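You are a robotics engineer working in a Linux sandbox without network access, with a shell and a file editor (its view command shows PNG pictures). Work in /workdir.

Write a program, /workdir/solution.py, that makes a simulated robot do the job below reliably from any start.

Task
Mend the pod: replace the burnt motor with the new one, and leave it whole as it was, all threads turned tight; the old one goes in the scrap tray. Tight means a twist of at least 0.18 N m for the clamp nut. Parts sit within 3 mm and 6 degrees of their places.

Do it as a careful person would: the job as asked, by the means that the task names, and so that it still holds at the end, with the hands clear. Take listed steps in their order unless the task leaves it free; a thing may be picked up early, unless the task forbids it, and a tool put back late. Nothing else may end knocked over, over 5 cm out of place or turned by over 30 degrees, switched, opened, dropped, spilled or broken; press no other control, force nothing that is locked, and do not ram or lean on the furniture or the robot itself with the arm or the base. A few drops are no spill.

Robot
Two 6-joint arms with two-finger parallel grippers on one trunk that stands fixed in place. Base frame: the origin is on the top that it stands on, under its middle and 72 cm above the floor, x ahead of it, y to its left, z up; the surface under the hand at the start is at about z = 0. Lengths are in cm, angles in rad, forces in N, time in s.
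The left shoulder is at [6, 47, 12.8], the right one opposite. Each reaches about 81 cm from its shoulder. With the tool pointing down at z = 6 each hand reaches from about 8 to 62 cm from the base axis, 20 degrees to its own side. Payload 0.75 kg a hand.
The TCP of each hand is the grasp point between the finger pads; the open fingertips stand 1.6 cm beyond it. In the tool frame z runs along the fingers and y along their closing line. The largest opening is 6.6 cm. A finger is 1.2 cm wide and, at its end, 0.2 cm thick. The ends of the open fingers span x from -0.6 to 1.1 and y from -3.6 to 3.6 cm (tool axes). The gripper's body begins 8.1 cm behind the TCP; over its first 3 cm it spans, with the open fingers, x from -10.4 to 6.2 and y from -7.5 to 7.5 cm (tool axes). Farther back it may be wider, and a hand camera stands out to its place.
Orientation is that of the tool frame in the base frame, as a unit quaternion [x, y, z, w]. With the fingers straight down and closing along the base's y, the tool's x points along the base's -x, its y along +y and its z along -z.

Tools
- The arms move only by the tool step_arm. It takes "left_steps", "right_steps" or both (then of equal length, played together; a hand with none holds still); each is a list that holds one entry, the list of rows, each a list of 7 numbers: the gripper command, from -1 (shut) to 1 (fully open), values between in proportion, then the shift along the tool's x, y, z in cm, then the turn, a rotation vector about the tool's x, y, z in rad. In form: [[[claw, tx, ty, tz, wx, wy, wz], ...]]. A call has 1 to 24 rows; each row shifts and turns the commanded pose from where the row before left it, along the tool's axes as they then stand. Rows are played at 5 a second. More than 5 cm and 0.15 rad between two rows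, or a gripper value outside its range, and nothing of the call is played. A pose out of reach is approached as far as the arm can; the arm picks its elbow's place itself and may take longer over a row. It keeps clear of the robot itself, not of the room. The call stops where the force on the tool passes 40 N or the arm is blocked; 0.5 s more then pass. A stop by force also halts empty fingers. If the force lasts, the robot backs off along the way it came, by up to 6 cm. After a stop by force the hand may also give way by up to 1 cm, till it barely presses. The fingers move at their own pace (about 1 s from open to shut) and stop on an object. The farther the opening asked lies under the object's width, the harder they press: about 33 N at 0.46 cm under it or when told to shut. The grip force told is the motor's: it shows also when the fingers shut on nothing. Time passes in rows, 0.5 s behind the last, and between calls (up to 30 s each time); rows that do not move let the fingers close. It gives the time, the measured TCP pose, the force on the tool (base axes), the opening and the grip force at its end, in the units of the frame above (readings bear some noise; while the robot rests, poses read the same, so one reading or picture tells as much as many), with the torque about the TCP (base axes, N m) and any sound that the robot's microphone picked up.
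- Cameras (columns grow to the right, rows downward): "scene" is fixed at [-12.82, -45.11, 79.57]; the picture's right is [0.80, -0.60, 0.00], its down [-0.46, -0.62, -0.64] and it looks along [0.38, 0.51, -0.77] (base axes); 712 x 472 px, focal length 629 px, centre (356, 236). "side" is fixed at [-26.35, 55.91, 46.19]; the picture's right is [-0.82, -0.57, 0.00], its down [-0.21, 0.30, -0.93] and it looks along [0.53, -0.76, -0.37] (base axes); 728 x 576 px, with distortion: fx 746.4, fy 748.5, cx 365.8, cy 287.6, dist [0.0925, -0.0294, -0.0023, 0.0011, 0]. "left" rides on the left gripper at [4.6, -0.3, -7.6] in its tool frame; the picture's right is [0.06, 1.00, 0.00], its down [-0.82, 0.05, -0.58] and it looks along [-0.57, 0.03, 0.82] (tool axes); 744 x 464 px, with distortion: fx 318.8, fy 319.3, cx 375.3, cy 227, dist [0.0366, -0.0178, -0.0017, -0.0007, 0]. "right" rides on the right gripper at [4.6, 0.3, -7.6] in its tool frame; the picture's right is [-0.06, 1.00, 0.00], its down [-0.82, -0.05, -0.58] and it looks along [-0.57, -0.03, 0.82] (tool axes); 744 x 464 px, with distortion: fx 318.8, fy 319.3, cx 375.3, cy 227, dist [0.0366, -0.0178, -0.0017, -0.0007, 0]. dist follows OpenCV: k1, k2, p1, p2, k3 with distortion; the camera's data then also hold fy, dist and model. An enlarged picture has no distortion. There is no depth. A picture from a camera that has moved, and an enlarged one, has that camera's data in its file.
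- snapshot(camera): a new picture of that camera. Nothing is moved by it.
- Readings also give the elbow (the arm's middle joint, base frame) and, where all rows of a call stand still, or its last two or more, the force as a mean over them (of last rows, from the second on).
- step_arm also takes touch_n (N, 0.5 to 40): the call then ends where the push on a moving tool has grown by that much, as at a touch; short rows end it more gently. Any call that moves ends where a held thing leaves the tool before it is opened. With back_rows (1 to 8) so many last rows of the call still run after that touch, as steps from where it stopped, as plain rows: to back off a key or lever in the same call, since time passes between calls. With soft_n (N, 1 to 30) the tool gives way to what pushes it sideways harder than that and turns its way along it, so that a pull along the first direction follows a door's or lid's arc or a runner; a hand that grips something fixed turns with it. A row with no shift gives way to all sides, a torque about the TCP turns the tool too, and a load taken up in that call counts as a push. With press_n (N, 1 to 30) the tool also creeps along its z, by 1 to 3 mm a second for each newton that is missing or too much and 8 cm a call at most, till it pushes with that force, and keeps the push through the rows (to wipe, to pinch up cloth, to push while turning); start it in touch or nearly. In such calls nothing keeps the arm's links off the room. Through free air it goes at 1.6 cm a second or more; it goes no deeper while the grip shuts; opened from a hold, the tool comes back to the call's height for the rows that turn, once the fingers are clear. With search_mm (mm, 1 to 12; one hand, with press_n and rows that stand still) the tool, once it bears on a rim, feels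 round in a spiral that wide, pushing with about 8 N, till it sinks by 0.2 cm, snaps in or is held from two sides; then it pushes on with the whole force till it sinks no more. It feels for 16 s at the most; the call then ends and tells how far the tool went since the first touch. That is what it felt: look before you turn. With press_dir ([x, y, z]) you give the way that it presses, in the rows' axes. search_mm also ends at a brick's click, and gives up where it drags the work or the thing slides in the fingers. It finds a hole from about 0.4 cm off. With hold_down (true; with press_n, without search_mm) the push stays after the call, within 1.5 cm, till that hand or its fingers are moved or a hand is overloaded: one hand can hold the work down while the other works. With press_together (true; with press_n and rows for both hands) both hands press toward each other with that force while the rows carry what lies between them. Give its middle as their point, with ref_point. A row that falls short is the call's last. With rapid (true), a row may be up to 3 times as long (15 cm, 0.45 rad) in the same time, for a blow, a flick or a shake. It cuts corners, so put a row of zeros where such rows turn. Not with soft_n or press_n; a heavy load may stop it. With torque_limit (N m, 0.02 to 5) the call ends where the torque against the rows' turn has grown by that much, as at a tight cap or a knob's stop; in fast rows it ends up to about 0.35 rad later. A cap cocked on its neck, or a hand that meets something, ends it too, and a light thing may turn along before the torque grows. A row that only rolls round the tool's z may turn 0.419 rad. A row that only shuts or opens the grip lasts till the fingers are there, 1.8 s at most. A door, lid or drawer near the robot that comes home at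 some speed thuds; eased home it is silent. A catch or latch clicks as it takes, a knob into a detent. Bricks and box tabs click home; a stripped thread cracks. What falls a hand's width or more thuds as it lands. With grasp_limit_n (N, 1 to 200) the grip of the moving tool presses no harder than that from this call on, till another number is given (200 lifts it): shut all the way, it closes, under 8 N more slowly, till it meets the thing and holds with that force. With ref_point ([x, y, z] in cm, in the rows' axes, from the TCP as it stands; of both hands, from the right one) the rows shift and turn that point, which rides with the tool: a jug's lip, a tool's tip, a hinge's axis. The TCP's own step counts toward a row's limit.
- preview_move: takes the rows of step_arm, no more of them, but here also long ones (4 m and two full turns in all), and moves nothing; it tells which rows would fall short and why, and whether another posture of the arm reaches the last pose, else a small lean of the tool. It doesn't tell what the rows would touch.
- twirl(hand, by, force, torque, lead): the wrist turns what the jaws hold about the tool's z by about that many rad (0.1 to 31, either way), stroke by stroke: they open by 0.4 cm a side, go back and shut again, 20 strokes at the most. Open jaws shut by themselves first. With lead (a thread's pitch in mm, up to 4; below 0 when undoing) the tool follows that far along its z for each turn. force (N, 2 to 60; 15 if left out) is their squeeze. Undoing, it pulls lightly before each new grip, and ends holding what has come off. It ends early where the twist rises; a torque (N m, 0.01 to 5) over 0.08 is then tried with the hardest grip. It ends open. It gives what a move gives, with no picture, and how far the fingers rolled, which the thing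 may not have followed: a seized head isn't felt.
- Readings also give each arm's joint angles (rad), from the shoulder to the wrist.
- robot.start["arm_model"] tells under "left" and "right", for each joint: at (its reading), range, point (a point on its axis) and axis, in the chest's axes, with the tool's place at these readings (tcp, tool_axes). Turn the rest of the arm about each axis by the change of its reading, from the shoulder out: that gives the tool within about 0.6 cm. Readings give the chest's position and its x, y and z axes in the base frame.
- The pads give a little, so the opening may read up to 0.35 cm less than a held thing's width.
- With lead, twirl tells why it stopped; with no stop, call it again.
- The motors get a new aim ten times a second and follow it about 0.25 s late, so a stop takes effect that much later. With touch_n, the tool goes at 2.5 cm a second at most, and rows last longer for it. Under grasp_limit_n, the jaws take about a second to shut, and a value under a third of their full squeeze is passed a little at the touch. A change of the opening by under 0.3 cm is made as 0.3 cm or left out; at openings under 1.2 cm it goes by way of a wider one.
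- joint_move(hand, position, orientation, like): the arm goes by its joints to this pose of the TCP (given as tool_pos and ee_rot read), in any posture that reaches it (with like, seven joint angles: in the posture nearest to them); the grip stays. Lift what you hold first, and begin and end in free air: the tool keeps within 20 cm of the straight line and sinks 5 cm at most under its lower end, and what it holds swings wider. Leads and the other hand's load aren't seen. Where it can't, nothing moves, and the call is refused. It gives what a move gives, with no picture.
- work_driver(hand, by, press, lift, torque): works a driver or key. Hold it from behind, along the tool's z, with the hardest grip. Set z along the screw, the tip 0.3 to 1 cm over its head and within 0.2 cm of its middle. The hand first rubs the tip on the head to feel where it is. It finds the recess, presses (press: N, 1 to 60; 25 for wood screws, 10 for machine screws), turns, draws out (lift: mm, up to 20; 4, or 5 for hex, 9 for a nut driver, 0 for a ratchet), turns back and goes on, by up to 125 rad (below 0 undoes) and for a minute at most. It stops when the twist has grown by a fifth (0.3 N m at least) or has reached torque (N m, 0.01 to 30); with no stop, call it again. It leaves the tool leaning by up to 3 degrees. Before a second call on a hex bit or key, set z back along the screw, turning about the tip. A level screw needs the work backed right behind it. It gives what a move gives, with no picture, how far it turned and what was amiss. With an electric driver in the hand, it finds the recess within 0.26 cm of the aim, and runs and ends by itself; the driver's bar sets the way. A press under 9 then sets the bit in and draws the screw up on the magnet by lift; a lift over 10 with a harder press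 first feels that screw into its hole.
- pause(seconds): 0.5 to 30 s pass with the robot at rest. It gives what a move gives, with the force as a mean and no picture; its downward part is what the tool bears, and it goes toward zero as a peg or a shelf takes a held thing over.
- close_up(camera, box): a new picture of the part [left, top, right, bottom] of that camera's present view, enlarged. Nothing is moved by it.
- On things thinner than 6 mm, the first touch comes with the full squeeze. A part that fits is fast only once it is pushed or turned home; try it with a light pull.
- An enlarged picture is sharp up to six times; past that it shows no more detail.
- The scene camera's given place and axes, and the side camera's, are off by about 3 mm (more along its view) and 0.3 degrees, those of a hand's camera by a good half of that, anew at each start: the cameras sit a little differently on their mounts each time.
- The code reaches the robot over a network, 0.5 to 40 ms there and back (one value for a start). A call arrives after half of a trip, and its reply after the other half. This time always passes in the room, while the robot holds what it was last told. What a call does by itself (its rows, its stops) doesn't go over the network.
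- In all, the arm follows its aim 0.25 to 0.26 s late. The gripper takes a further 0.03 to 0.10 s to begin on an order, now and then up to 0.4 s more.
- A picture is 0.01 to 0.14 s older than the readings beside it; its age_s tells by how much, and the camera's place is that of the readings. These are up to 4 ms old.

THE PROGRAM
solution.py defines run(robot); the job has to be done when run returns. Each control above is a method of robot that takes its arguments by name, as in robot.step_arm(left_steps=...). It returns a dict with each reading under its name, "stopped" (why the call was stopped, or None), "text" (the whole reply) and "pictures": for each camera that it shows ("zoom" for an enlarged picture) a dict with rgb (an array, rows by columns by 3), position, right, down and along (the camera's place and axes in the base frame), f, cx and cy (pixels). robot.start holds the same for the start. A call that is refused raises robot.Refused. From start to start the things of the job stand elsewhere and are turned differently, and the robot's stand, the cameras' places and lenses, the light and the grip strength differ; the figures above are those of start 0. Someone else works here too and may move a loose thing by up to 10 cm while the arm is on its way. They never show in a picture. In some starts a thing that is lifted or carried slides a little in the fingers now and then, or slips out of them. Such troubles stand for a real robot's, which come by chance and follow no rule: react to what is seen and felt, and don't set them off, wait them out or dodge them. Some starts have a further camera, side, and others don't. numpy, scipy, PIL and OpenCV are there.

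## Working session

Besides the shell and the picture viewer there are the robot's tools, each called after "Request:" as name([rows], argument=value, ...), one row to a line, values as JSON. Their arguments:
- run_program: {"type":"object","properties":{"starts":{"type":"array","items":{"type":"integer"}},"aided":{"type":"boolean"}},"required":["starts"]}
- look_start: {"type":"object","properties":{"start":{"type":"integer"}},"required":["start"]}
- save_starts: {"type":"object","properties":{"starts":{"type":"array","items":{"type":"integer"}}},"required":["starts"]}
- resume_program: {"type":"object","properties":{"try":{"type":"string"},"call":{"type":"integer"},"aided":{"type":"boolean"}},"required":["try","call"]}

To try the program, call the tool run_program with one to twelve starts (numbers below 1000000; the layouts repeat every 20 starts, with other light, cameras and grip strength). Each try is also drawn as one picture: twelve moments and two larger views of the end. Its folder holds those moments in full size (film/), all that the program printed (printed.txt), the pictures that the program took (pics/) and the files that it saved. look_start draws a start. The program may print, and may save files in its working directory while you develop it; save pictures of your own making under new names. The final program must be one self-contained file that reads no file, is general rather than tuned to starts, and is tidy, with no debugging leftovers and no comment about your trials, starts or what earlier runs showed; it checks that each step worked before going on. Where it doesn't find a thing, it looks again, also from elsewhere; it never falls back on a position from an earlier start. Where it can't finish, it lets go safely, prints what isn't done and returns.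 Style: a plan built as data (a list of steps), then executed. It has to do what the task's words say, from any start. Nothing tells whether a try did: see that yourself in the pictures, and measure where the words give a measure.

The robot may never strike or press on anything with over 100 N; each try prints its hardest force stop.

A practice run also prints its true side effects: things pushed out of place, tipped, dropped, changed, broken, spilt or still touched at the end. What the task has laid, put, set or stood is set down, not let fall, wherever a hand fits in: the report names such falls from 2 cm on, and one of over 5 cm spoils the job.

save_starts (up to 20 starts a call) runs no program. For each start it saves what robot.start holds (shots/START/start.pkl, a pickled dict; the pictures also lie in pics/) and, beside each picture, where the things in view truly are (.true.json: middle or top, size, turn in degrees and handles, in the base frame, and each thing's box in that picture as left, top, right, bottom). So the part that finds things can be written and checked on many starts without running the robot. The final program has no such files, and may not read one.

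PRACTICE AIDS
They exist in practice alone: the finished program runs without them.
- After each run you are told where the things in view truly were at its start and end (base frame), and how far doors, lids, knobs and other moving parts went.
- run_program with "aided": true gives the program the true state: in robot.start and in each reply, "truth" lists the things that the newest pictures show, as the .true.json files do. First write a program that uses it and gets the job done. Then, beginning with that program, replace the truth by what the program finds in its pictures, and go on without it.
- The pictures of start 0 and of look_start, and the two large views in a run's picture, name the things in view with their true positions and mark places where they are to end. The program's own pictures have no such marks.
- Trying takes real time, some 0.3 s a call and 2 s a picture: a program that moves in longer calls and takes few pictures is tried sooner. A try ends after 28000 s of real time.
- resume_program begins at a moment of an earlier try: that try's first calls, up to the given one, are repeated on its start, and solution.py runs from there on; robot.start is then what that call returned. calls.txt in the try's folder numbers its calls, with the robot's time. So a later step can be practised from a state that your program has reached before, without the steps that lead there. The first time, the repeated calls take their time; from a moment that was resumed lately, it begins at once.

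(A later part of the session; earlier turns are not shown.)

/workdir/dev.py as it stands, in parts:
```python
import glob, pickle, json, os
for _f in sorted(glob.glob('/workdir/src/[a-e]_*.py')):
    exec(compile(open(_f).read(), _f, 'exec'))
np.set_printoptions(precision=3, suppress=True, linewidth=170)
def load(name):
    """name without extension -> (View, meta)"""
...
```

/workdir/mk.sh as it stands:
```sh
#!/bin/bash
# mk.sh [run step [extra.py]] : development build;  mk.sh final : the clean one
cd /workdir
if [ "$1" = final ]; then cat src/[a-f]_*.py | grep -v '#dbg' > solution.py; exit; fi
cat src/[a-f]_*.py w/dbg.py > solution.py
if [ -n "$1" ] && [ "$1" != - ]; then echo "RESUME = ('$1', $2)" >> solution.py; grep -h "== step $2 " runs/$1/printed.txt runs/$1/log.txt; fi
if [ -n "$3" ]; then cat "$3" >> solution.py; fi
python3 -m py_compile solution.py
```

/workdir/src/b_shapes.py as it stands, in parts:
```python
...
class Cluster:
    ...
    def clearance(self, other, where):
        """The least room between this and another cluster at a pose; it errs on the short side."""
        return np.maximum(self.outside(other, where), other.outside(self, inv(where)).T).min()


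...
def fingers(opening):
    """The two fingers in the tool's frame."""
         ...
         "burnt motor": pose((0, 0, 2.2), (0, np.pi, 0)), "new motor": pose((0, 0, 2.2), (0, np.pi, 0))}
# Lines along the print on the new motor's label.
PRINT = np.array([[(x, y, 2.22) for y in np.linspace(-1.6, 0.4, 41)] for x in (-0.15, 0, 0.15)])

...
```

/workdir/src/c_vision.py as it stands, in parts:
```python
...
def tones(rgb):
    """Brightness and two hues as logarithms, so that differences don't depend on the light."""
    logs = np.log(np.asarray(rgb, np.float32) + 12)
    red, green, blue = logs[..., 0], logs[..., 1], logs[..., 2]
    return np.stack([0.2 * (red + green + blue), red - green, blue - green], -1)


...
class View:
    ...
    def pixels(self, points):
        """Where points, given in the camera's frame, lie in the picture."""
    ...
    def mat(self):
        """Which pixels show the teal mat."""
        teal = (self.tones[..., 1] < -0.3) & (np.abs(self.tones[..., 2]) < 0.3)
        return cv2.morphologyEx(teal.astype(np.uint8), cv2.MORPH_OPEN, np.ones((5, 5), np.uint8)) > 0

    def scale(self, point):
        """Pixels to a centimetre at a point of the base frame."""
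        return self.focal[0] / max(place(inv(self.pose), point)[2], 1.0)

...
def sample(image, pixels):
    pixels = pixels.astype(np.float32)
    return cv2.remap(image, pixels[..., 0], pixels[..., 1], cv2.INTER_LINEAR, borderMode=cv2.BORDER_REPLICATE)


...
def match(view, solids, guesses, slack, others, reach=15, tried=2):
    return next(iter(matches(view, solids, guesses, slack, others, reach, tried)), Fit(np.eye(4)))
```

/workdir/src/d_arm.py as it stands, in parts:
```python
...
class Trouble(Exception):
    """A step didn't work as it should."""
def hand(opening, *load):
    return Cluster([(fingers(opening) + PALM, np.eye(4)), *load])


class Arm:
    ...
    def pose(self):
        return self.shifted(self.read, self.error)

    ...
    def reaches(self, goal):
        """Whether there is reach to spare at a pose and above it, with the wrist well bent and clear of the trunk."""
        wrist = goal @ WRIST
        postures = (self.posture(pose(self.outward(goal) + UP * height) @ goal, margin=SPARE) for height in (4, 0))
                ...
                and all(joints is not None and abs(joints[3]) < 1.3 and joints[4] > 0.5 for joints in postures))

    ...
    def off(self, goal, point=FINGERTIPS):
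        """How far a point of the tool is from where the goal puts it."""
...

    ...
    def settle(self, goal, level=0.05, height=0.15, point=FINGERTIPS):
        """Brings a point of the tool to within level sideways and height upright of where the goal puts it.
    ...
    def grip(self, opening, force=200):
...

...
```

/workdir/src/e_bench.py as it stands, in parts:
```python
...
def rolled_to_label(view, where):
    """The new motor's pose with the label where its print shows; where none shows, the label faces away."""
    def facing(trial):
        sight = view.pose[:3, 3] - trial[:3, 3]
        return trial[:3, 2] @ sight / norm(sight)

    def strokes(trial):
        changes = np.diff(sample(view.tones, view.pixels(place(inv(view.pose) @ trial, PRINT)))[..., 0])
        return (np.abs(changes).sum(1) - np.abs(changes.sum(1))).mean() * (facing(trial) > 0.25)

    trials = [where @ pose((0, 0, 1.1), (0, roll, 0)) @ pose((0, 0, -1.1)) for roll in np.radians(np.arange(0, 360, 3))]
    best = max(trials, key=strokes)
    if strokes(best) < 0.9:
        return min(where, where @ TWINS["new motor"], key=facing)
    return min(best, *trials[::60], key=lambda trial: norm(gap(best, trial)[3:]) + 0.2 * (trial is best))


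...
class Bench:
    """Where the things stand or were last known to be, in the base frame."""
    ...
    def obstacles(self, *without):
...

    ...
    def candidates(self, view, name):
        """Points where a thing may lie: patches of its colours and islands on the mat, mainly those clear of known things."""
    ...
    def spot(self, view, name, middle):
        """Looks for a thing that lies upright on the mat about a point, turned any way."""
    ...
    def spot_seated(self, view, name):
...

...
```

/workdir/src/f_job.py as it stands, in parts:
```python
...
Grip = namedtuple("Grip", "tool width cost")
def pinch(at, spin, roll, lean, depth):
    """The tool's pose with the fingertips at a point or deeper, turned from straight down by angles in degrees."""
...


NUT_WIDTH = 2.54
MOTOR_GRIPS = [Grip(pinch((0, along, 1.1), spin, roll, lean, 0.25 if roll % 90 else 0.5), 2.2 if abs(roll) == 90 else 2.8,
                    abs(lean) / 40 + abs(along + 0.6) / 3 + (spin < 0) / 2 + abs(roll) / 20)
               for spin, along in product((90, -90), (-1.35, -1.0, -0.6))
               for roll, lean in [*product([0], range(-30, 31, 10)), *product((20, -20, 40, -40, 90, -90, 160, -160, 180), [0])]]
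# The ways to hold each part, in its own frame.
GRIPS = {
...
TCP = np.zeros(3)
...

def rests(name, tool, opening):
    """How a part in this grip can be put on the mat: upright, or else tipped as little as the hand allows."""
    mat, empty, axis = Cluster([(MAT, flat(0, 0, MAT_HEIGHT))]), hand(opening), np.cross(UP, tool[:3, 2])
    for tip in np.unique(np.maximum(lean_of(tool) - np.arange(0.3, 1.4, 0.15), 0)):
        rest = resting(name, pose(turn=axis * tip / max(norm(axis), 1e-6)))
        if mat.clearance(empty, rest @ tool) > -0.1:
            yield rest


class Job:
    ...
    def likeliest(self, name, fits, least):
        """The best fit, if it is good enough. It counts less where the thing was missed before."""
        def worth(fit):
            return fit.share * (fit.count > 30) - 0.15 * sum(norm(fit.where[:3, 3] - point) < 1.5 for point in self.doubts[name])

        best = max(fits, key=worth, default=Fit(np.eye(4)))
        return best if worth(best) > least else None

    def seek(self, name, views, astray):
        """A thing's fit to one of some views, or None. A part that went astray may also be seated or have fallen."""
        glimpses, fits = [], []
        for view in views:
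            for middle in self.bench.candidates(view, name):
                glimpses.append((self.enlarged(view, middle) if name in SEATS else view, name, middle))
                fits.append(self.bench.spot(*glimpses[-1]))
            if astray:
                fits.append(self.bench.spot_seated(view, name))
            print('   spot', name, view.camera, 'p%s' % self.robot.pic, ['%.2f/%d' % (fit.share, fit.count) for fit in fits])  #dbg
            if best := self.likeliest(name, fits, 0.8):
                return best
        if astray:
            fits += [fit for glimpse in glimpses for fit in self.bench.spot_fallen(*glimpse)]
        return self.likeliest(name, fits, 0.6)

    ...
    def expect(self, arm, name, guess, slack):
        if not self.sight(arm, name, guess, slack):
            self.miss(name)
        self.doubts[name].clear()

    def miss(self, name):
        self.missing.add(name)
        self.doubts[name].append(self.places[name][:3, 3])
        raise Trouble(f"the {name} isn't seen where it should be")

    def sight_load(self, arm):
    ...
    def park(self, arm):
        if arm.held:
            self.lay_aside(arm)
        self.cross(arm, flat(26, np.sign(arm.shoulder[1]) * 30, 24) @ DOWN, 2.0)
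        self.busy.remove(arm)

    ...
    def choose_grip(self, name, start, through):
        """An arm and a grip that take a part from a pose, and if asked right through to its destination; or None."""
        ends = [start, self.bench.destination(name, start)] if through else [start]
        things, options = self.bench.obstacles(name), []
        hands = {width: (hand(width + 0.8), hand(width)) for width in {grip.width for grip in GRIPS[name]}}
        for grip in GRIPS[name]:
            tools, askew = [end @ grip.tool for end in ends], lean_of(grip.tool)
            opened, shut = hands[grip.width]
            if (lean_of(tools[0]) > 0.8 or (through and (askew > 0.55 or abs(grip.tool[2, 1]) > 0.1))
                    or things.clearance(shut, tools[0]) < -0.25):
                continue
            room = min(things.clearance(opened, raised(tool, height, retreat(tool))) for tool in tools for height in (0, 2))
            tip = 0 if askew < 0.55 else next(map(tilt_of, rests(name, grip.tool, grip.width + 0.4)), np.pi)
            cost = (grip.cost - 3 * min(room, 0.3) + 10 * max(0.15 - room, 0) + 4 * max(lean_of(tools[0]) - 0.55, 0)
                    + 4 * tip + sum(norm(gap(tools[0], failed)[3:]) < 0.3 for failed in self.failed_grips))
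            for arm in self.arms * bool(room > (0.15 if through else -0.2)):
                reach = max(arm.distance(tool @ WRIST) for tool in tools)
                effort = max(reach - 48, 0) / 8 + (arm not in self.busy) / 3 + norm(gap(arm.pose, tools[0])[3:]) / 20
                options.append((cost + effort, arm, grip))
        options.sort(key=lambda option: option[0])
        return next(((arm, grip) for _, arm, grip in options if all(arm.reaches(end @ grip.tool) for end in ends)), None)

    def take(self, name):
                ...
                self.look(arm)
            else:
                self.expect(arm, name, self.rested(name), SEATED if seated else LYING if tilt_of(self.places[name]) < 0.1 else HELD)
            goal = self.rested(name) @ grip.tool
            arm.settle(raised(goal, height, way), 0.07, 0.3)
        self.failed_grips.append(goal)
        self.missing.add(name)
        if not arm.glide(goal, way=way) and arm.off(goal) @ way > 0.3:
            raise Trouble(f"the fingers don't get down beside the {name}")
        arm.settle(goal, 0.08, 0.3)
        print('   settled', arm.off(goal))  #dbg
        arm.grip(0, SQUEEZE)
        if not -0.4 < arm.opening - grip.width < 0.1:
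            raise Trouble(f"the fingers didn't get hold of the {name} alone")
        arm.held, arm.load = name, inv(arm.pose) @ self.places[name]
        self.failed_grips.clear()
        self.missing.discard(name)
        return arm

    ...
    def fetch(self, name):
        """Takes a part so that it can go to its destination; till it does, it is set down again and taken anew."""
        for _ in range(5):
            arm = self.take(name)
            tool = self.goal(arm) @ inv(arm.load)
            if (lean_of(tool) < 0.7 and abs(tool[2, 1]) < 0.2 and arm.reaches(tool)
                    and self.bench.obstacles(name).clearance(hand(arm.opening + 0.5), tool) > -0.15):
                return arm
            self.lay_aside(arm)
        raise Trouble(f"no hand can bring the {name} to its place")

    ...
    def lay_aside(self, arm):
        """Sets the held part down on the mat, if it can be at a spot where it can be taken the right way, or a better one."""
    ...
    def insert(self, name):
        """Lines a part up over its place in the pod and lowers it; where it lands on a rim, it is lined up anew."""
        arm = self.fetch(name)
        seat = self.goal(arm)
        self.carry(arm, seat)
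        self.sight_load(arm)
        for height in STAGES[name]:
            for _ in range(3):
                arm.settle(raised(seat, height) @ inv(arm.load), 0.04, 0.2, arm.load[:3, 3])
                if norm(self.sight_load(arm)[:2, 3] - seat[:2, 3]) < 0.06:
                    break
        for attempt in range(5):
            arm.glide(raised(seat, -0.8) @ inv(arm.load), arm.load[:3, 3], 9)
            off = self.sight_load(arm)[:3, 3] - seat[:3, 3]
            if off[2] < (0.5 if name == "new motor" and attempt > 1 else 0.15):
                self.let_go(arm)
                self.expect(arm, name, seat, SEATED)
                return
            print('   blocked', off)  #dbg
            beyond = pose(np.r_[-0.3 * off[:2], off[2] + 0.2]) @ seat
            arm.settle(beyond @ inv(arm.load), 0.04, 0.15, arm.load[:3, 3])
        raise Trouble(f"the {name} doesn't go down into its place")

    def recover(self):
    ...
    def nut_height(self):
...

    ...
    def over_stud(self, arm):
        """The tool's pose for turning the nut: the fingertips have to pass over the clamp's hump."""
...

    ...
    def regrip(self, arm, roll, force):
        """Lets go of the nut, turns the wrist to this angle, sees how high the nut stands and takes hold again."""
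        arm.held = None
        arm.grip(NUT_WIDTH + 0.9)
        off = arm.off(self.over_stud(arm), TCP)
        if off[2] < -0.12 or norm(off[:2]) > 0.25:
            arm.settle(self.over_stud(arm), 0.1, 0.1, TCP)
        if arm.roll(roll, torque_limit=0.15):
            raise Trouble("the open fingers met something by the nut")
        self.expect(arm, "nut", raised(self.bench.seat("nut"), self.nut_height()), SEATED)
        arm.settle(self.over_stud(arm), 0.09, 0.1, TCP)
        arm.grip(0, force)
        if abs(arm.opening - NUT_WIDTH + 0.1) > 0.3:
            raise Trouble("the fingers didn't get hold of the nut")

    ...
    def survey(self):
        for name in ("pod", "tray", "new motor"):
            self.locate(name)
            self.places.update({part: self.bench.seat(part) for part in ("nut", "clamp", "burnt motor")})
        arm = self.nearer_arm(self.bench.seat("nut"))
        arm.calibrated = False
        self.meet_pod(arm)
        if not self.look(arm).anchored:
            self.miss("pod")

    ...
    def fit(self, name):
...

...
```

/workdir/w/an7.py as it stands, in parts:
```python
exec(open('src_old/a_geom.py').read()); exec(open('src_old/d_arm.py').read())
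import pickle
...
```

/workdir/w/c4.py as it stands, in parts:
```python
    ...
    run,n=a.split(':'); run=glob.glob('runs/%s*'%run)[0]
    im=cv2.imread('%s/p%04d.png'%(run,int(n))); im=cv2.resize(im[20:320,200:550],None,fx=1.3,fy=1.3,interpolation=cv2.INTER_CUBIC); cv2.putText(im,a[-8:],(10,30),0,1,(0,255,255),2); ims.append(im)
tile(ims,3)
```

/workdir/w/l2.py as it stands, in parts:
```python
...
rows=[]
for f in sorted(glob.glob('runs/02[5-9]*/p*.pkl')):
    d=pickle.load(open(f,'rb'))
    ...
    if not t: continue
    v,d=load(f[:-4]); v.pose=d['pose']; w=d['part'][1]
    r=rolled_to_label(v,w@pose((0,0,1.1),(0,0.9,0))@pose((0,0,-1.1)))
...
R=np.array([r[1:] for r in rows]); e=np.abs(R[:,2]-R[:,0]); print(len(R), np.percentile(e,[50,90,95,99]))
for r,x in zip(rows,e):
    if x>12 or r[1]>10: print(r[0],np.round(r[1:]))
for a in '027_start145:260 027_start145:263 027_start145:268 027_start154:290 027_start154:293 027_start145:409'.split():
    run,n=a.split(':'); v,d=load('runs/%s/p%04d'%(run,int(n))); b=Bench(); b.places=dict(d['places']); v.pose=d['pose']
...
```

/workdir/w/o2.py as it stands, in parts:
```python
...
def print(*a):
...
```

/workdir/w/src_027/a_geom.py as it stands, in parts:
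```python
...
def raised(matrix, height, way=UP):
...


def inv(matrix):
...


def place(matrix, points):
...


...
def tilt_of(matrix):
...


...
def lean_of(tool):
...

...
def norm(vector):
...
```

```bash
cd /workdir && sed -n '/def take/,/choice = /p' src/f_job.py && python3 - <<'E'
def sub(path, old, new, count=1):
    s=open(path).read(); assert s.count(old)>=1, (path, old); open(path,'w').write(s.replace(old,new,count))
B,C,D,E_,F=['src/'+n for n in ('b_shapes.py','c_vision.py','d_arm.py','e_bench.py','f_job.py')]
sub(B,'''# Lines along the print on the new motor's label.
PRINT = np.array([[(x, y, 2.22) for y in np.linspace(-1.6, 0.4, 41)] for x in (-0.15, 0, 0.15)])''','''# Lines along the new motor's label: three through its print, then two through its blank margins.
LABEL = np.array([[(x, y, 2.22) for y in np.linspace(-1.6, 0.4, 41)] for x in (-0.15, 0, 0.15, -0.48, 0.48)])''')
sub(E_,'''        changes = np.diff(sample(view.tones, view.pixels(place(inv(view.pose) @ trial, PRINT)))[..., 0])
        return (np.abs(changes).sum(1) - np.abs(changes.sum(1))).mean() * (facing(trial) > 0.25)
''','''        lines = sample(view.tones, view.pixels(place(inv(view.pose) @ trial, LABEL)))[..., 0]
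        return (np.abs(np.diff(lines[:3])).sum(1).mean() - 10 * lines[3:].std()) * (facing(trial) > 0.25)
''')
sub(E_,'strokes(best) < 0.9','strokes(best) < 0.5')
sub(F,'''MOTOR_GRIPS = [Grip(pinch((0, along, 1.1), spin, roll, lean, 0.25 if roll % 90 else 0.5), 2.2 if abs(roll) == 90 else 2.8,
                    abs(lean) / 40 + abs(along + 0.6) / 3 + (spin < 0) / 2 + abs(roll) / 20)
               for spin, along in product((90, -90), (-1.35, -1.0, -0.6))
               for roll, lean in [*product([0], range(-30, 31, 10)), *product((20, -20, 40, -40, 90, -90, 160, -160, 180), [0])]]
''','''MOTOR_GRIPS = [Grip(pinch((0, along, 1.1), spin, roll, lean, 0.25 if roll else 0.5), 2.8,
                    abs(lean) / 40 + abs(along + 0.6) / 3 + (spin < 0) / 2 + abs(roll) / 20)
               for spin, along, roll, lean in product((90, -90), (-1.35, -1.0, -0.6), range(-160, 181, 20), range(-30, 31, 10))
               if not (roll and lean)]
''')
sub(F,'''def rests(name, tool, opening):''','''def suits(name, tool):
    """Whether a part in this grip can be put in its place. The camera has to see the new motor from its cap's end."""
    return lean_of(tool) < 0.7 and abs(tool[2, 1]) < 0.2 and (name != "new motor" or tool[1, 0] < 0)


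def rests(name, tool, opening):''')
sub(F,'''            tools, askew = [end @ grip.tool for end in ends], lean_of(grip.tool)
            opened, shut = hands[grip.width]
            if (lean_of(tools[0]) > 0.8 or (through and (askew > 0.55 or abs(grip.tool[2, 1]) > 0.1))
                    or things.clearance(shut, tools[0]) < -0.25):
                continue
''','''            tools, (opened, shut) = [end @ grip.tool for end in ends], hands[grip.width]
            if lean_of(tools[0]) > 0.8 or (through and not suits(name, grip.tool)) or things.clearance(shut, tools[0]) < -0.25:
                continue
''')
sub(F,'tip = 0 if askew < 0.55 else next(','tip = 0 if lean_of(grip.tool) < 0.55 else next(')
sub(F,'return lean_of(tool) < 0.7 and abs(tool[2, 1]) < 0.2 and (name','return lean_of(tool) < 0.69 and abs(tool[2, 1]) < 0.2 and (name')
sub(F,'''            if (lean_of(tool) < 0.7 and abs(tool[2, 1]) < 0.2 and arm.reaches(tool)
                    and self.bench.obstacles(name).clearance(hand(arm.opening + 0.5), tool) > -0.15):
''','''            room = self.bench.obstacles(name).clearance(hand(arm.opening + 0.5), tool)
            if suits(name, inv(arm.load)) and room > -0.15 and arm.reaches(tool):
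''')
sub(F,'''        """The best fit, if it is good enough. It counts less where the thing was missed before."""
        def worth(fit):
            return fit.share * (fit.count > 30) - 0.15 * sum(norm(fit.where[:3, 3] - point) < 1.5 for point in self.doubts[name])
''','''        """The best fit, if it is good enough. It counts less where it is like a pose that has proved wrong."""
        def worth(fit):
            doubts = sum(norm(fit.where[:3, 3] - wrong[:3, 3]) < 1.5 and abs(tilt_of(fit.where) - tilt_of(wrong)) < 0.5
                         for wrong in self.doubts[name])
            return fit.share * (fit.count > 30) - 0.12 * min(doubts, 2)
''')
sub(F,'if best := self.likeliest(name, fits, 0.8):','if best := self.likeliest(name, fits, 0.92 if name == "clamp" else 0.8):')
sub(F,'''            self.miss(name)
        self.doubts[name].clear()

    def miss(self, name):
        self.missing.add(name)
        self.doubts[name].append(self.places[name][:3, 3])
        raise Trouble(f"the {name} isn't seen where it should be")
''','''            self.miss(name, "isn't seen where it should be")

    def miss(self, name, how):
        self.missing.add(name)
        self.doubts[name].append(self.places[name])
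        raise Trouble(f"the {name} {how}")
''')
sub(F,'''            self.missing.add(name)
            raise Trouble(f"no hand can get at the {name}")
''','''            self.miss(name, "lies where no hand can get at it")
''')
sub(F,'''            raise Trouble(f"the fingers don't get down beside the {name}")
''','''            self.miss(name, "leaves the fingers no way down")
''')
sub(F,'''        if not -0.4 < arm.opening - grip.width < 0.1:
            raise Trouble(f"the fingers didn't get hold of the {name} alone")
''','''        if not -0.1 < grip.width - arm.opening < (0.8 if "motor" in name else 0.4):
            self.miss(name, "isn't what the fingers hold")
''')
sub(F,'''        self.failed_grips.clear()
''','''        self.failed_grips.clear()
        self.doubts[name].clear()
''')
sub(F,'self.miss("pod")','self.miss("pod", "isn\'t seen from close by")')
sub(F,'''        raise Trouble(f"the {name} doesn't go down into its place")
''','''        self.lay_aside(arm)
        self.miss(name, "doesn't go down into its place")
''')
sub(F,'''        off = arm.off(self.over_stud(arm), TCP)
        if off[2] < -0.12 or norm(off[:2]) > 0.25:
            arm.settle(self.over_stud(arm), 0.1, 0.1, TCP)
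''','''        clear = raised(self.over_stud(arm), np.clip(0.35 - self.nut_height(), 0, 0.3))
        if arm.off(clear, TCP)[2] < -0.12 or norm(arm.off(clear, TCP)[:2]) > 0.25:
            arm.settle(clear, 0.1, 0.1, TCP)
''')
sub(F,'''        arm.settle(self.over_stud(arm), 0.1, 0.1, TCP)
        arm.roll(-2.7)
''','''        arm.settle(raised(self.over_stud(arm), 0.3), 0.1, 0.1, TCP)
        arm.roll(-2.7)
''')
E
python3 - <<'E'
import re
s=open('/workdir/w/l2.py').read()
s=s.replace("runs/02[5-9]*","runs/02[5-8]*").replace("if x>12 or r[1]>10:","if x>25 and (r[1]<45 or r[3]<100):").replace("    v,d=load(f[:-4]);","    if norm(d['part'][1][:3,3]-d['guess'][:3,3])<0.02 and d['slack'][0]>1: continue\n    v,d=load(f[:-4]);")
s=s[:s.index("for a in '027")]+"print('flipped samples',(R[:,0]>100).sum())\n"
open('/workdir/w/l2.py','w').write(s)
E
python3 w/l2.py
```

```text
    def take(self, name):
        """Takes a part up, if it can be in a grip that also serves at its destination; gives the arm that holds it."""
        if holder := next((arm for arm in self.arms if arm.held == name), None):
            return holder
        choice = self.choose_grip(name, self.places[name], True) or self.choose_grip(name, self.places[name], False)
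430 [  1.407  51.746  77.712 124.808]
runs/027_start145/p0470.pkl [ 24.   3. 131.]
runs/027_start145/p0485.pkl [ 20.   2. 129.]
runs/027_start151/p0224.pkl [  0.   0. 128.]
runs/028_start160/p0294.pkl [144.  38.  89.]
runs/028_start160/p0330.pkl [131.  65.   6.]
runs/028_start160/p0335.pkl [131.  54.  74.]
runs/028_start160/p0350.pkl [178.   3.  54.]
runs/028_start160/p0401.pkl [116. 116.  64.]
runs/028_start160/p0471.pkl [116. 110.  15.]
runs/028_start160/p0510.pkl [124. 110.   9.]
runs/028_start160/p0516.pkl [124. 111.  18.]
runs/028_start160/p0750.pkl [145.  37.  88.]
runs/028_start160/p0838.pkl [139. 165.   5.]
runs/028_start160/p0903.pkl [109. 108.  57.]
runs/028_start162/p0597.pkl [110. 110.  58.]
runs/028_start165/p0220.pkl [  0. 180. 128.]
runs/028_start165/p0316.pkl [135.  46.  98.]
runs/028_start165/p0355.pkl [139.  42.  87.]
runs/028_start165/p0357.pkl [139.  41.  88.]
flipped samples 101
```

```bash
cd /workdir && cat > w/l3.py <<'E'
exec(open('/workdir/dev.py').read())
pos=[];neg=[]; ims=[]
for f in sorted(glob.glob('runs/02[5-8]*/p*.pkl')):
    d=pickle.load(open(f,'rb'))
    if d.get('part',[0])[0]!='new motor' or not d.get('truth'): continue
    t=[t for t in d['truth'] if t['name']=='new motor' and 'tilt' in t]
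    if not t or (norm(d['part'][1][:3,3]-d['guess'][:3,3])<0.02 and d['slack'][0]>1): continue
    v,d=load(f[:-4]); v.pose=d['pose']; w=d['part'][1]; best=None
    for roll in np.radians(np.arange(0,360,3)):
        tr=w@pose((0,0,1.1),(0,roll,0))@pose((0,0,-1.1)); s=v.pose[:3,3]-tr[:3,3]
        if tr[:3,2]@s/norm(s)<0.25: continue
        L=sample(v.tones, v.pixels(place(inv(v.pose)@tr,LABEL))); l=L[...,0]
        st=np.abs(np.diff(l[:3])).sum(1).mean(); sc=st-10*l[3:].std()
        if best is None or sc>best[0]: best=(sc,st,l[3:].std(),l[3:].mean()-np.median(v.tones[v.mat()][:,0]),l[3:].mean()-l[:3].mean(),np.abs(np.diff(l[3:])).sum(1).mean(),np.degrees(tilt_of(tr)),t[0]['tilt'])
    if t[0]['tilt']<50: pos.append(best)
    elif t[0]['tilt']>105 and abs(best[6]-t[0]['tilt'])>25: neg.append(best)
pos,neg=np.array(pos),np.array(neg); print(len(pos),len(neg))
print(np.percentile(pos,[0,1,3,10,50,100],axis=0)); print(neg[np.argsort(-neg[:,0])][:12])
E
python3 w/l3.py
```

```text
311 97
[[ -0.435   0.204   0.005  -0.427  -0.      0.045   0.111   0.   ]
 [  0.068   0.634   0.009   0.009   0.013   0.056   0.166   0.   ]
 [  0.747   1.628   0.019   0.081   0.086   0.086   0.215   0.   ]
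 [  1.201   2.133   0.031   0.144   0.12    0.101   0.383   0.   ]
 [  3.147   3.8     0.049   0.24    0.174   0.141   1.161   1.   ]
 [  6.622   7.081   0.232   0.694   0.273   0.914 105.358  49.   ]]
[[  1.131   1.903   0.077   0.019   0.103   0.388  17.89  124.   ]
 [  0.735   1.311   0.058  -0.019   0.263   0.4     5.841 139.   ]
 [  0.629   1.553   0.092   0.085   0.055   0.377   5.265 131.   ]
 [  0.616   1.268   0.065   0.025  -0.14    0.278   8.64  124.   ]
 [  0.568   1.332   0.076   0.074  -0.07    0.882  14.659 116.   ]
 [  0.457   0.82    0.036  -0.072   0.226   0.198  45.225 124.   ]
 [  0.409   1.063   0.065  -0.001   0.2     0.245  20.235 116.   ]
 [  0.181   0.621   0.044  -0.131  -0.023   0.239  50.566 124.   ]
 [  0.152   1.706   0.155   0.135   0.191   1.071  56.798 116.   ]
 [  0.145   0.589   0.044   0.      0.153   0.259  37.831 124.   ]
 [  0.136   3.225   0.309  -0.423  -0.211   1.745  24.586 168.   ]
 [  0.092   0.603   0.051   0.091   0.153   0.466  21.481 139.   ]]
```

```bash
cd /workdir && python3 - <<'E'
def sub(path, old, new, count=1):
    s=open(path).read(); assert s.count(old)>=1, (path, old); open(path,'w').write(s.replace(old,new,count))
E_='src/e_bench.py'
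sub(E_,'''        return (np.abs(np.diff(lines[:3])).sum(1).mean() - 10 * lines[3:].std()) * (facing(trial) > 0.25)
''','''        changes = np.abs(np.diff(lines)).sum(1)
        return (changes[:3].mean() - 3 * changes[3:].mean() - 10 * lines[3:].std()) * (facing(trial) > 0.25)
''')
sub(E_,'strokes(best) < 0.5','strokes(best) < 0.2')
sub('w/l3.py','sc=st-10*l[3:].std()','sc=st-10*l[3:].std()-3*np.abs(np.diff(l[3:])).sum(1).mean()')
sub('w/l3.py','[:12])','[:3])')
E
python3 w/l3.py;  (OMP_NUM_THREADS=1 timeout 560 python3 w/o2.py 0 4 > w/o2a.txt 2>&1 &  OMP_NUM_THREADS=1 timeout 560 python3 w/o2.py 5 9 fall > w/o2b.txt 2>&1; wait); cat w/o2a.txt w/o2b.txt | cut -d' ' -f3 | sort | uniq -c; head -9 w/o2a.txt | cut -c1-150; grep -h -v OK w/o2a.txt w/o2b.txt | sed -e 's/.*@-0,20//' | cut -c1-300; ./mk.sh - 0 w/flip.py
```

```text
311 95
[[ -3.029   0.204   0.005  -0.438  -0.005   0.045   0.111   0.   ]
 [ -0.719   0.634   0.009   0.009   0.003   0.056   0.166   0.   ]
 [ -0.169   1.62    0.019   0.081   0.082   0.086   0.215   0.   ]
 [  0.784   2.111   0.031   0.144   0.12    0.101   0.383   0.   ]
 [  2.511   3.8     0.049   0.24    0.173   0.141   1.161   1.   ]
 [  6.094   7.081   0.232   0.694   0.273   0.857 108.357  49.   ]]
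[[ -0.033   1.903   0.077   0.019   0.103   0.388  17.89  124.   ]
 [ -0.059   1.166   0.061   0.007  -0.234   0.206  11.513 124.   ]
 [ -0.137   0.82    0.036  -0.072   0.226   0.198  45.225 124.   ]]
      2 FAIL
     70 OK
0 0 OK [23.7 -6. ] @10,-6 r:cla @5,-13 r:bur(20/20) @-0,20 r:new(10/10) r:cla r:nut top 11.0 2s
1 0 OK [33.7 -6. ] @7,-12 r:cla @8,-18 ~13,-3 r:bur(30/30) ~-9,-1 @-0,20 r:new(10/10) r:cla ~11,-6 r:nut top 11.0 2s
2 0 OK [23.7 -1. ] @8,-8 r:cla @6,-14 l:bur @-0,20 r:new(10/10) r:cla r:nut top 11.0 2s
5 0 OK [28.7  4. ] @11,12 ~12,0 l:cla @11,17 l:bur ~-9,-5 @-0,20 r:new(20/20) l:cla l:nut ~13,0 top 12.4 2s
6 0 OK [28.7  9. ] @13,10 ~12,-3 l:cla @11,14 l:bur(10/10) @-0,20 r:new(30/30) l:cla l:nut ~13,-3 top 12.3 2s
11 0 OK [28.7 -1. ] @7,-12 r:cla @8,-18 ~13,-3 l:bur ~-9,-5 @-0,20 r:new(10/10) r:cla ~11,-6 r:nut(20/20) top 11.0 2s
14 0 OK [23.7  4. ] @12,10 ~12,-3 l:cla @12,16 l:bur @-0,20 r:new(20/20) l:cla l:nut ~13,-3 top 12.3 2s
16 0 OK [28.7 -6. ] @9,-8 r:cla @7,-14 r:bur(30/30) @-0,20 r:new(10/10) r:cla r:nut top 11.0 2s
17 0 OK [33.7 -1. ] @3,-13 ~11,-6 r:cla @8,-19 ~10,-8 l:bur ~-9,-1 @-0,20 r:new(20/20) r:cla ~10,-8 r:nut(20/20) ~12,-3 top 11.0 2s
 <new -8,-27 t64> r:new(24/40) @9,-4[tilt 6 lean 34] r:new(10/10) <cla 17,22 t61> !the clamp lies where no hand can get at it !the clamp lies where no hand can get at it !the clamp lies where no hand can get at it !the clamp lies where no hand can get at it !the clamp lies where no hand can get at i
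 <new -9,-18 t180> r:new(20/160) @-1,-13[tilt 117 lean 43] r:new(16/100) @-1,-13[tilt 57 lean 43] r:new(24/40) @-1,-13[tilt 6 lean 34] r:new(20/20) <cla 14,26 t180> !the clamp lies where no hand can get at it !the clamp lies where no hand can get at it !the clamp lies where no hand can get at it !th
```

```bash
cd /workdir && sed -e "s/    if t\[0\]\['tilt'\]<50: pos.append(best)/    if t[0]['tilt']<50 and best[0]<0.6: print(f, d['held'], np.round(best,2))\n    if t[0]['tilt']<50: pos.append(best)/" w/l3.py > w/l4.py && python3 w/l4.py | head -24
```

```text
runs/025_start103/p0229.pkl None [-0.57  2.48  0.16  0.34  0.14  0.5   2.34  0.  ]
runs/025_start111/p0218.pkl None [0.56 2.16 0.08 0.37 0.13 0.26 2.02 0.  ]
runs/025_start111/p0221.pkl None [-0.14  2.28  0.12  0.36  0.12  0.4   3.82  0.  ]
runs/026_start103/p0226.pkl None [-0.46  2.5   0.15  0.36  0.14  0.5   2.11  0.  ]
runs/026_start126/p0233.pkl new motor [0.34 2.07 0.13 0.18 0.14 0.16 1.87 1.  ]
runs/026_start126/p0239.pkl new motor [0.12 2.   0.13 0.05 0.14 0.19 3.4  3.  ]
runs/026_start126/p0263.pkl new motor [0.34 2.11 0.12 0.11 0.13 0.18 1.71 1.  ]
runs/026_start126/p0273.pkl new motor [0.32 1.88 0.1  0.07 0.16 0.19 0.77 3.  ]
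runs/026_start126/p0276.pkl new motor [0.39 1.9  0.1  0.08 0.17 0.17 1.72 2.  ]
runs/026_start126/p0287.pkl new motor [0.5  1.85 0.08 0.07 0.17 0.17 3.52 2.  ]
runs/026_start126/p0289.pkl None [0.59 1.89 0.08 0.08 0.17 0.16 1.3  0.  ]
runs/026_start131/p0233.pkl None [-0.08  2.62  0.14  0.35  0.14  0.43  2.85  0.  ]
runs/027_start145/p0446.pkl new motor [-0.09  1.92  0.11  0.26  0.05  0.3  24.44 31.  ]
runs/027_start145/p0449.pkl new motor [ 0.05  2.19  0.12  0.28  0.09  0.32 29.26 31.  ]
runs/027_start145/p0451.pkl new motor [-0.56  1.57  0.11  0.32  0.04  0.33 20.85 29.  ]
runs/027_start145/p0461.pkl new motor [-0.18  1.6   0.09  0.35  0.01  0.3  19.84 28.  ]
runs/027_start145/p0470.pkl new motor [-1.38  1.49  0.15  0.43 -0.    0.45 14.69 24.  ]
runs/027_start145/p0485.pkl new motor [-1.49  2.43  0.23  0.47  0.08  0.53 19.08 20.  ]
runs/027_start151/p0224.pkl None [-0.6   0.23  0.02  0.11  0.    0.2  32.98  0.  ]
runs/028_start160/p0958.pkl new motor [ -3.03   0.95   0.14  -0.44   0.     0.86 108.36  46.  ]
runs/028_start162/p0281.pkl None [-0.13  0.6   0.01  0.29  0.01  0.21 52.63 49.  ]
runs/028_start162/p0283.pkl None [-0.46  0.6   0.04 -0.09  0.07  0.22 53.01 49.  ]
runs/028_start165/p0220.pkl None [-0.73  0.2   0.04  0.01 -0.    0.18 60.    0.  ]
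311 95
```

```bash
cd /workdir && cat > w/l5.py <<'E'
exec(open('/workdir/dev.py').read())
if not os.path.exists('w/l5.pkl'):
  D=[]
  for f in sorted(glob.glob('runs/02[5-8]*/p*.pkl')):
    d=pickle.load(open(f,'rb'))
    if d.get('part',[0])[0]!='new motor' or not d.get('truth'): continue
    t=[t for t in d['truth'] if t['name']=='new motor' and 'tilt' in t]
    if not t or (norm(d['part'][1][:3,3]-d['guess'][:3,3])<0.02 and d['slack'][0]>1): continue
    v,d=load(f[:-4]); v.pose=d['pose']; w=d['part'][1]; Ls=[]; tl=[]
    for roll in np.radians(np.arange(0,360,3)):
        tr=w@pose((0,0,1.1),(0,roll,0))@pose((0,0,-1.1)); s=v.pose[:3,3]-tr[:3,3]
        if tr[:3,2]@s/norm(s)<0.25: continue
        Ls.append(sample(v.tones, v.pixels(place(inv(v.pose)@tr,LABEL)))[...,0]-np.median(v.tones[v.mat()][:,0])); tl.append(np.degrees(tilt_of(tr)))
    D.append((f,t[0]['tilt'],d['held'],np.array(Ls),np.array(tl)))
  pickle.dump(D,open('w/l5.pkl','wb'))
D=pickle.load(open('w/l5.pkl','rb'))
tv=lambda a:np.abs(np.diff(a)).sum(-1)
def ev(name,fn):
    pos=[];neg=[]
    for f,t,h,L,tl in D:
        s=fn(L)
        if t<15 and 'start151/p0224' not in f and '165/p0220' not in f: pos.append(s.max())
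        elif t>105: neg.append(s[np.abs(tl-t)>25].max())
    print(name,np.sort(pos)[:4],np.percentile(pos,[5,50]),np.sort(neg)[-4:])
ev('now',lambda L:tv(L[:,:3]).mean(1)-3*tv(L[:,3:]).mean(1)-10*L[:,3:].std((1,2)))
ev('tv',lambda L:tv(L[:,:3]).mean(1)-2*tv(L[:,3:]).mean(1))
ev('tvb',lambda L:tv(L[:,:3]).mean(1)-2*tv(L[:,3:]).mean(1)+5*np.minimum(L[:,3:].mean((1,2)),.12)-3*L[:,3:].std((1,2)))
def hp(L):
    s=cv2.GaussianBlur(L.reshape(-1,41),(0,0),sigmaX=3,sigmaY=0.01).reshape(L.shape); return L-s
ev('min',lambda L:tv(L[:,:3]).min(1)-2*tv(L[:,3:]).max(1))
ev('min3',lambda L:tv(L[:,:3]).min(1)-1*tv(L[:,3:]).max(1)-3*np.abs(L[:,3]-L[:,4]).mean(1))
ev('hp',lambda L:np.median(np.abs(np.diff(L[:,:3])),(1,2))*40-2*tv(L[:,3:]).mean(1))
ev('ink',lambda L:np.minimum(tv(L[:,:3]).mean(1)-2*tv(L[:,3:]).mean(1),20*(L[:,3:].mean(2).min(1)-L[:,:3].mean((1,2)))))
E
python3 w/l5.py
```

```text
now [-0.569 -0.461 -0.144 -0.081] [0.681 2.732] [-0.289 -0.137 -0.059 -0.033]
tv [1.392 1.433 1.439 1.467] [1.6   3.501] [1.015 1.094 1.128 1.406]
tvb [1.454 1.565 1.615 1.617] [1.935 3.876] [0.6   0.733 0.984 0.993]
min [0.901 1.127 1.131 1.139] [1.297 2.867] [0.584 0.588 0.603 0.625]
min3 [0.787 0.854 0.862 0.935] [1.103 3.032] [0.269 0.445 0.508 0.514]
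hp [1.195 1.214 1.222 1.271] [1.487 3.054] [0.231 0.274 0.298 0.426]
ink [0.2   0.256 0.443 0.491] [0.994 2.8  ] [0.65  0.659 0.711 1.113]
```

```bash
cd /workdir && python3 - <<'E'
def sub(path, old, new, count=1):
    s=open(path).read(); assert s.count(old)>=1, (path, old); open(path,'w').write(s.replace(old,new,count))
E_='src/e_bench.py'
sub(E_,'''        changes = np.abs(np.diff(lines)).sum(1)
        return (changes[:3].mean() - 3 * changes[3:].mean() - 10 * lines[3:].std()) * (facing(trial) > 0.25)
''','''        changes = np.abs(np.diff(lines))
        return (np.median(changes[:3]) - 2 * changes[3:].mean()) * (facing(trial) > 0.25)
''')
sub(E_,'strokes(best) < 0.2','strokes(best) < 0.015')
E
cat > w/l6.py <<'E'
exec(open('/workdir/dev.py').read().replace("exec(compile(open(_f).read(), _f, 'exec'))","exec(compile(open(_f).read().replace('    best = max(trials, key=strokes)','    best = max(trials, key=strokes); S.append(40*strokes(best))'), _f, 'exec'))").replace("import glob,","S=[]\nimport glob,"))
import re
for lg in sorted(glob.glob('runs/02[6-8]*/log.txt')):
    run=os.path.dirname(lg); L=open(lg).read().split('\n'); seen=0
    for i,l in enumerate(L):
        m=re.match(r' +look p(\d+) .* w 6',l)
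        if not m or not any('spot new motor' in x for x in L[i+1:i+3]) or seen>3: continue
        v,d=load('%s/p%04d'%(run,int(m.group(1)))); t=[t for t in d['truth'] or [] if t['name']=='new motor' and 'tilt' in t]
        if not t or 15<t[0]['tilt']<165: continue
        b=Bench(); b.places=dict(d['places']); b.board=d['board']; v.pose=d['pose']; v.foreground=[(fingers(d['opening']),inv(d['mount']))]
        fits=[b.spot(v,'new motor',c) for c in b.candidates(v,'new motor')]+[b.spot_seated(v,'new motor')]; f=max(fits,key=lambda f:f.share*(f.count>30))
        if f.share<0.6 or f.count<=30: continue
        r=rolled_to_label(v,f.where); seen+=1
        print(run[5:],m.group(1),'true',t[0]['tilt'],'%.2f/%d'%(f.share,f.count),'score %.2f tilt %.0f scale %.0f'%(S[-1],np.degrees(tilt_of(r)),v.scale(f.where[:3,3])))
E
python3 w/l6.py
```

```text
026_start102 221 true 0 0.76/56 score 2.00 tilt 0 scale 16
026_start102 225 true 0 0.84/77 score 2.14 tilt 0 scale 17
026_start131 265 true 0 0.75/38 score 2.03 tilt 0 scale 20
026_start131 268 true 0 0.84/43 score 1.75 tilt 0 scale 18
027_start140 305 true 0 0.77/46 score 2.08 tilt 0 scale 19
027_start140 312 true 0 0.87/59 score 0.76 tilt 0 scale 15
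027_start140 357 true 0 0.86/49 score 1.65 tilt 0 scale 17
027_start141 409 true 0 0.89/47 score 2.97 tilt 0 scale 19
027_start145 263 true 0 0.78/42 score 2.04 tilt 0 scale 20
027_start145 268 true 0 0.63/36 score 1.71 tilt 0 scale 19
027_start145 321 true 0 0.93/57 score 1.40 tilt 0 scale 17
027_start145 348 true 0 0.80/43 score 1.62 tilt 0 scale 18
027_start151 235 true 0 0.80/66 score 3.50 tilt 0 scale 20
027_start151 290 true 0 0.79/45 score 2.78 tilt 0 scale 18
027_start151 293 true 0 0.69/53 score 3.10 tilt 0 scale 18
027_start151 297 true 0 0.82/61 score 2.42 tilt 0 scale 16
027_start154 278 true 0 0.68/39 score 3.21 tilt 0 scale 19
027_start154 281 true 0 0.74/37 score 3.86 tilt 0 scale 19
027_start154 286 true 0 0.80/40 score 3.95 tilt 0 scale 19
027_start154 290 true 0 0.65/37 score 3.52 tilt 0 scale 19
027_start157 332 true 0 0.85/52 score 2.20 tilt 0 scale 17
028_start160 198 true 0 0.66/37 score 2.95 tilt 0 scale 17
028_start160 202 true 0 0.84/67 score 3.34 tilt 0 scale 18
028_start160 367 true 180 0.82/45 score -0.00 tilt 180 scale 18
028_start160 370 true 180 0.82/58 score -0.00 tilt 180 scale 17
028_start162 215 true 0 0.65/37 score 1.96 tilt 0 scale 17
028_start162 219 true 0 0.73/52 score 2.14 tilt 0 scale 18
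028_start162 223 true 0 0.66/39 score 1.84 tilt 0 scale 17
028_start162 381 true 180 0.74/42 score -0.00 tilt 180 scale 17
028_start165 209 true 0 0.71/40 score 2.17 tilt 0 scale 18
028_start165 212 true 0 0.76/59 score 2.56 tilt 0 scale 18
028_start165 216 true 0 0.82/47 score 2.37 tilt 0 scale 18
028_start165 229 true 0 0.82/49 score 1.33 tilt 0 scale 17
028_start166 204 true 0 0.74/42 score 2.86 tilt 0 scale 18
028_start166 207 true 0 0.73/52 score 3.28 tilt 0 scale 18
028_start166 211 true 0 0.77/43 score 3.19 tilt 0 scale 18
028_start166 378 true 180 0.80/48 score -0.00 tilt 180 scale 18
```

```bash
cd /workdir && sed -i 's/strokes(best) < 0.015/strokes(best) < 0.011/' src/e_bench.py && ./mk.sh
```

```text
(no output)
```

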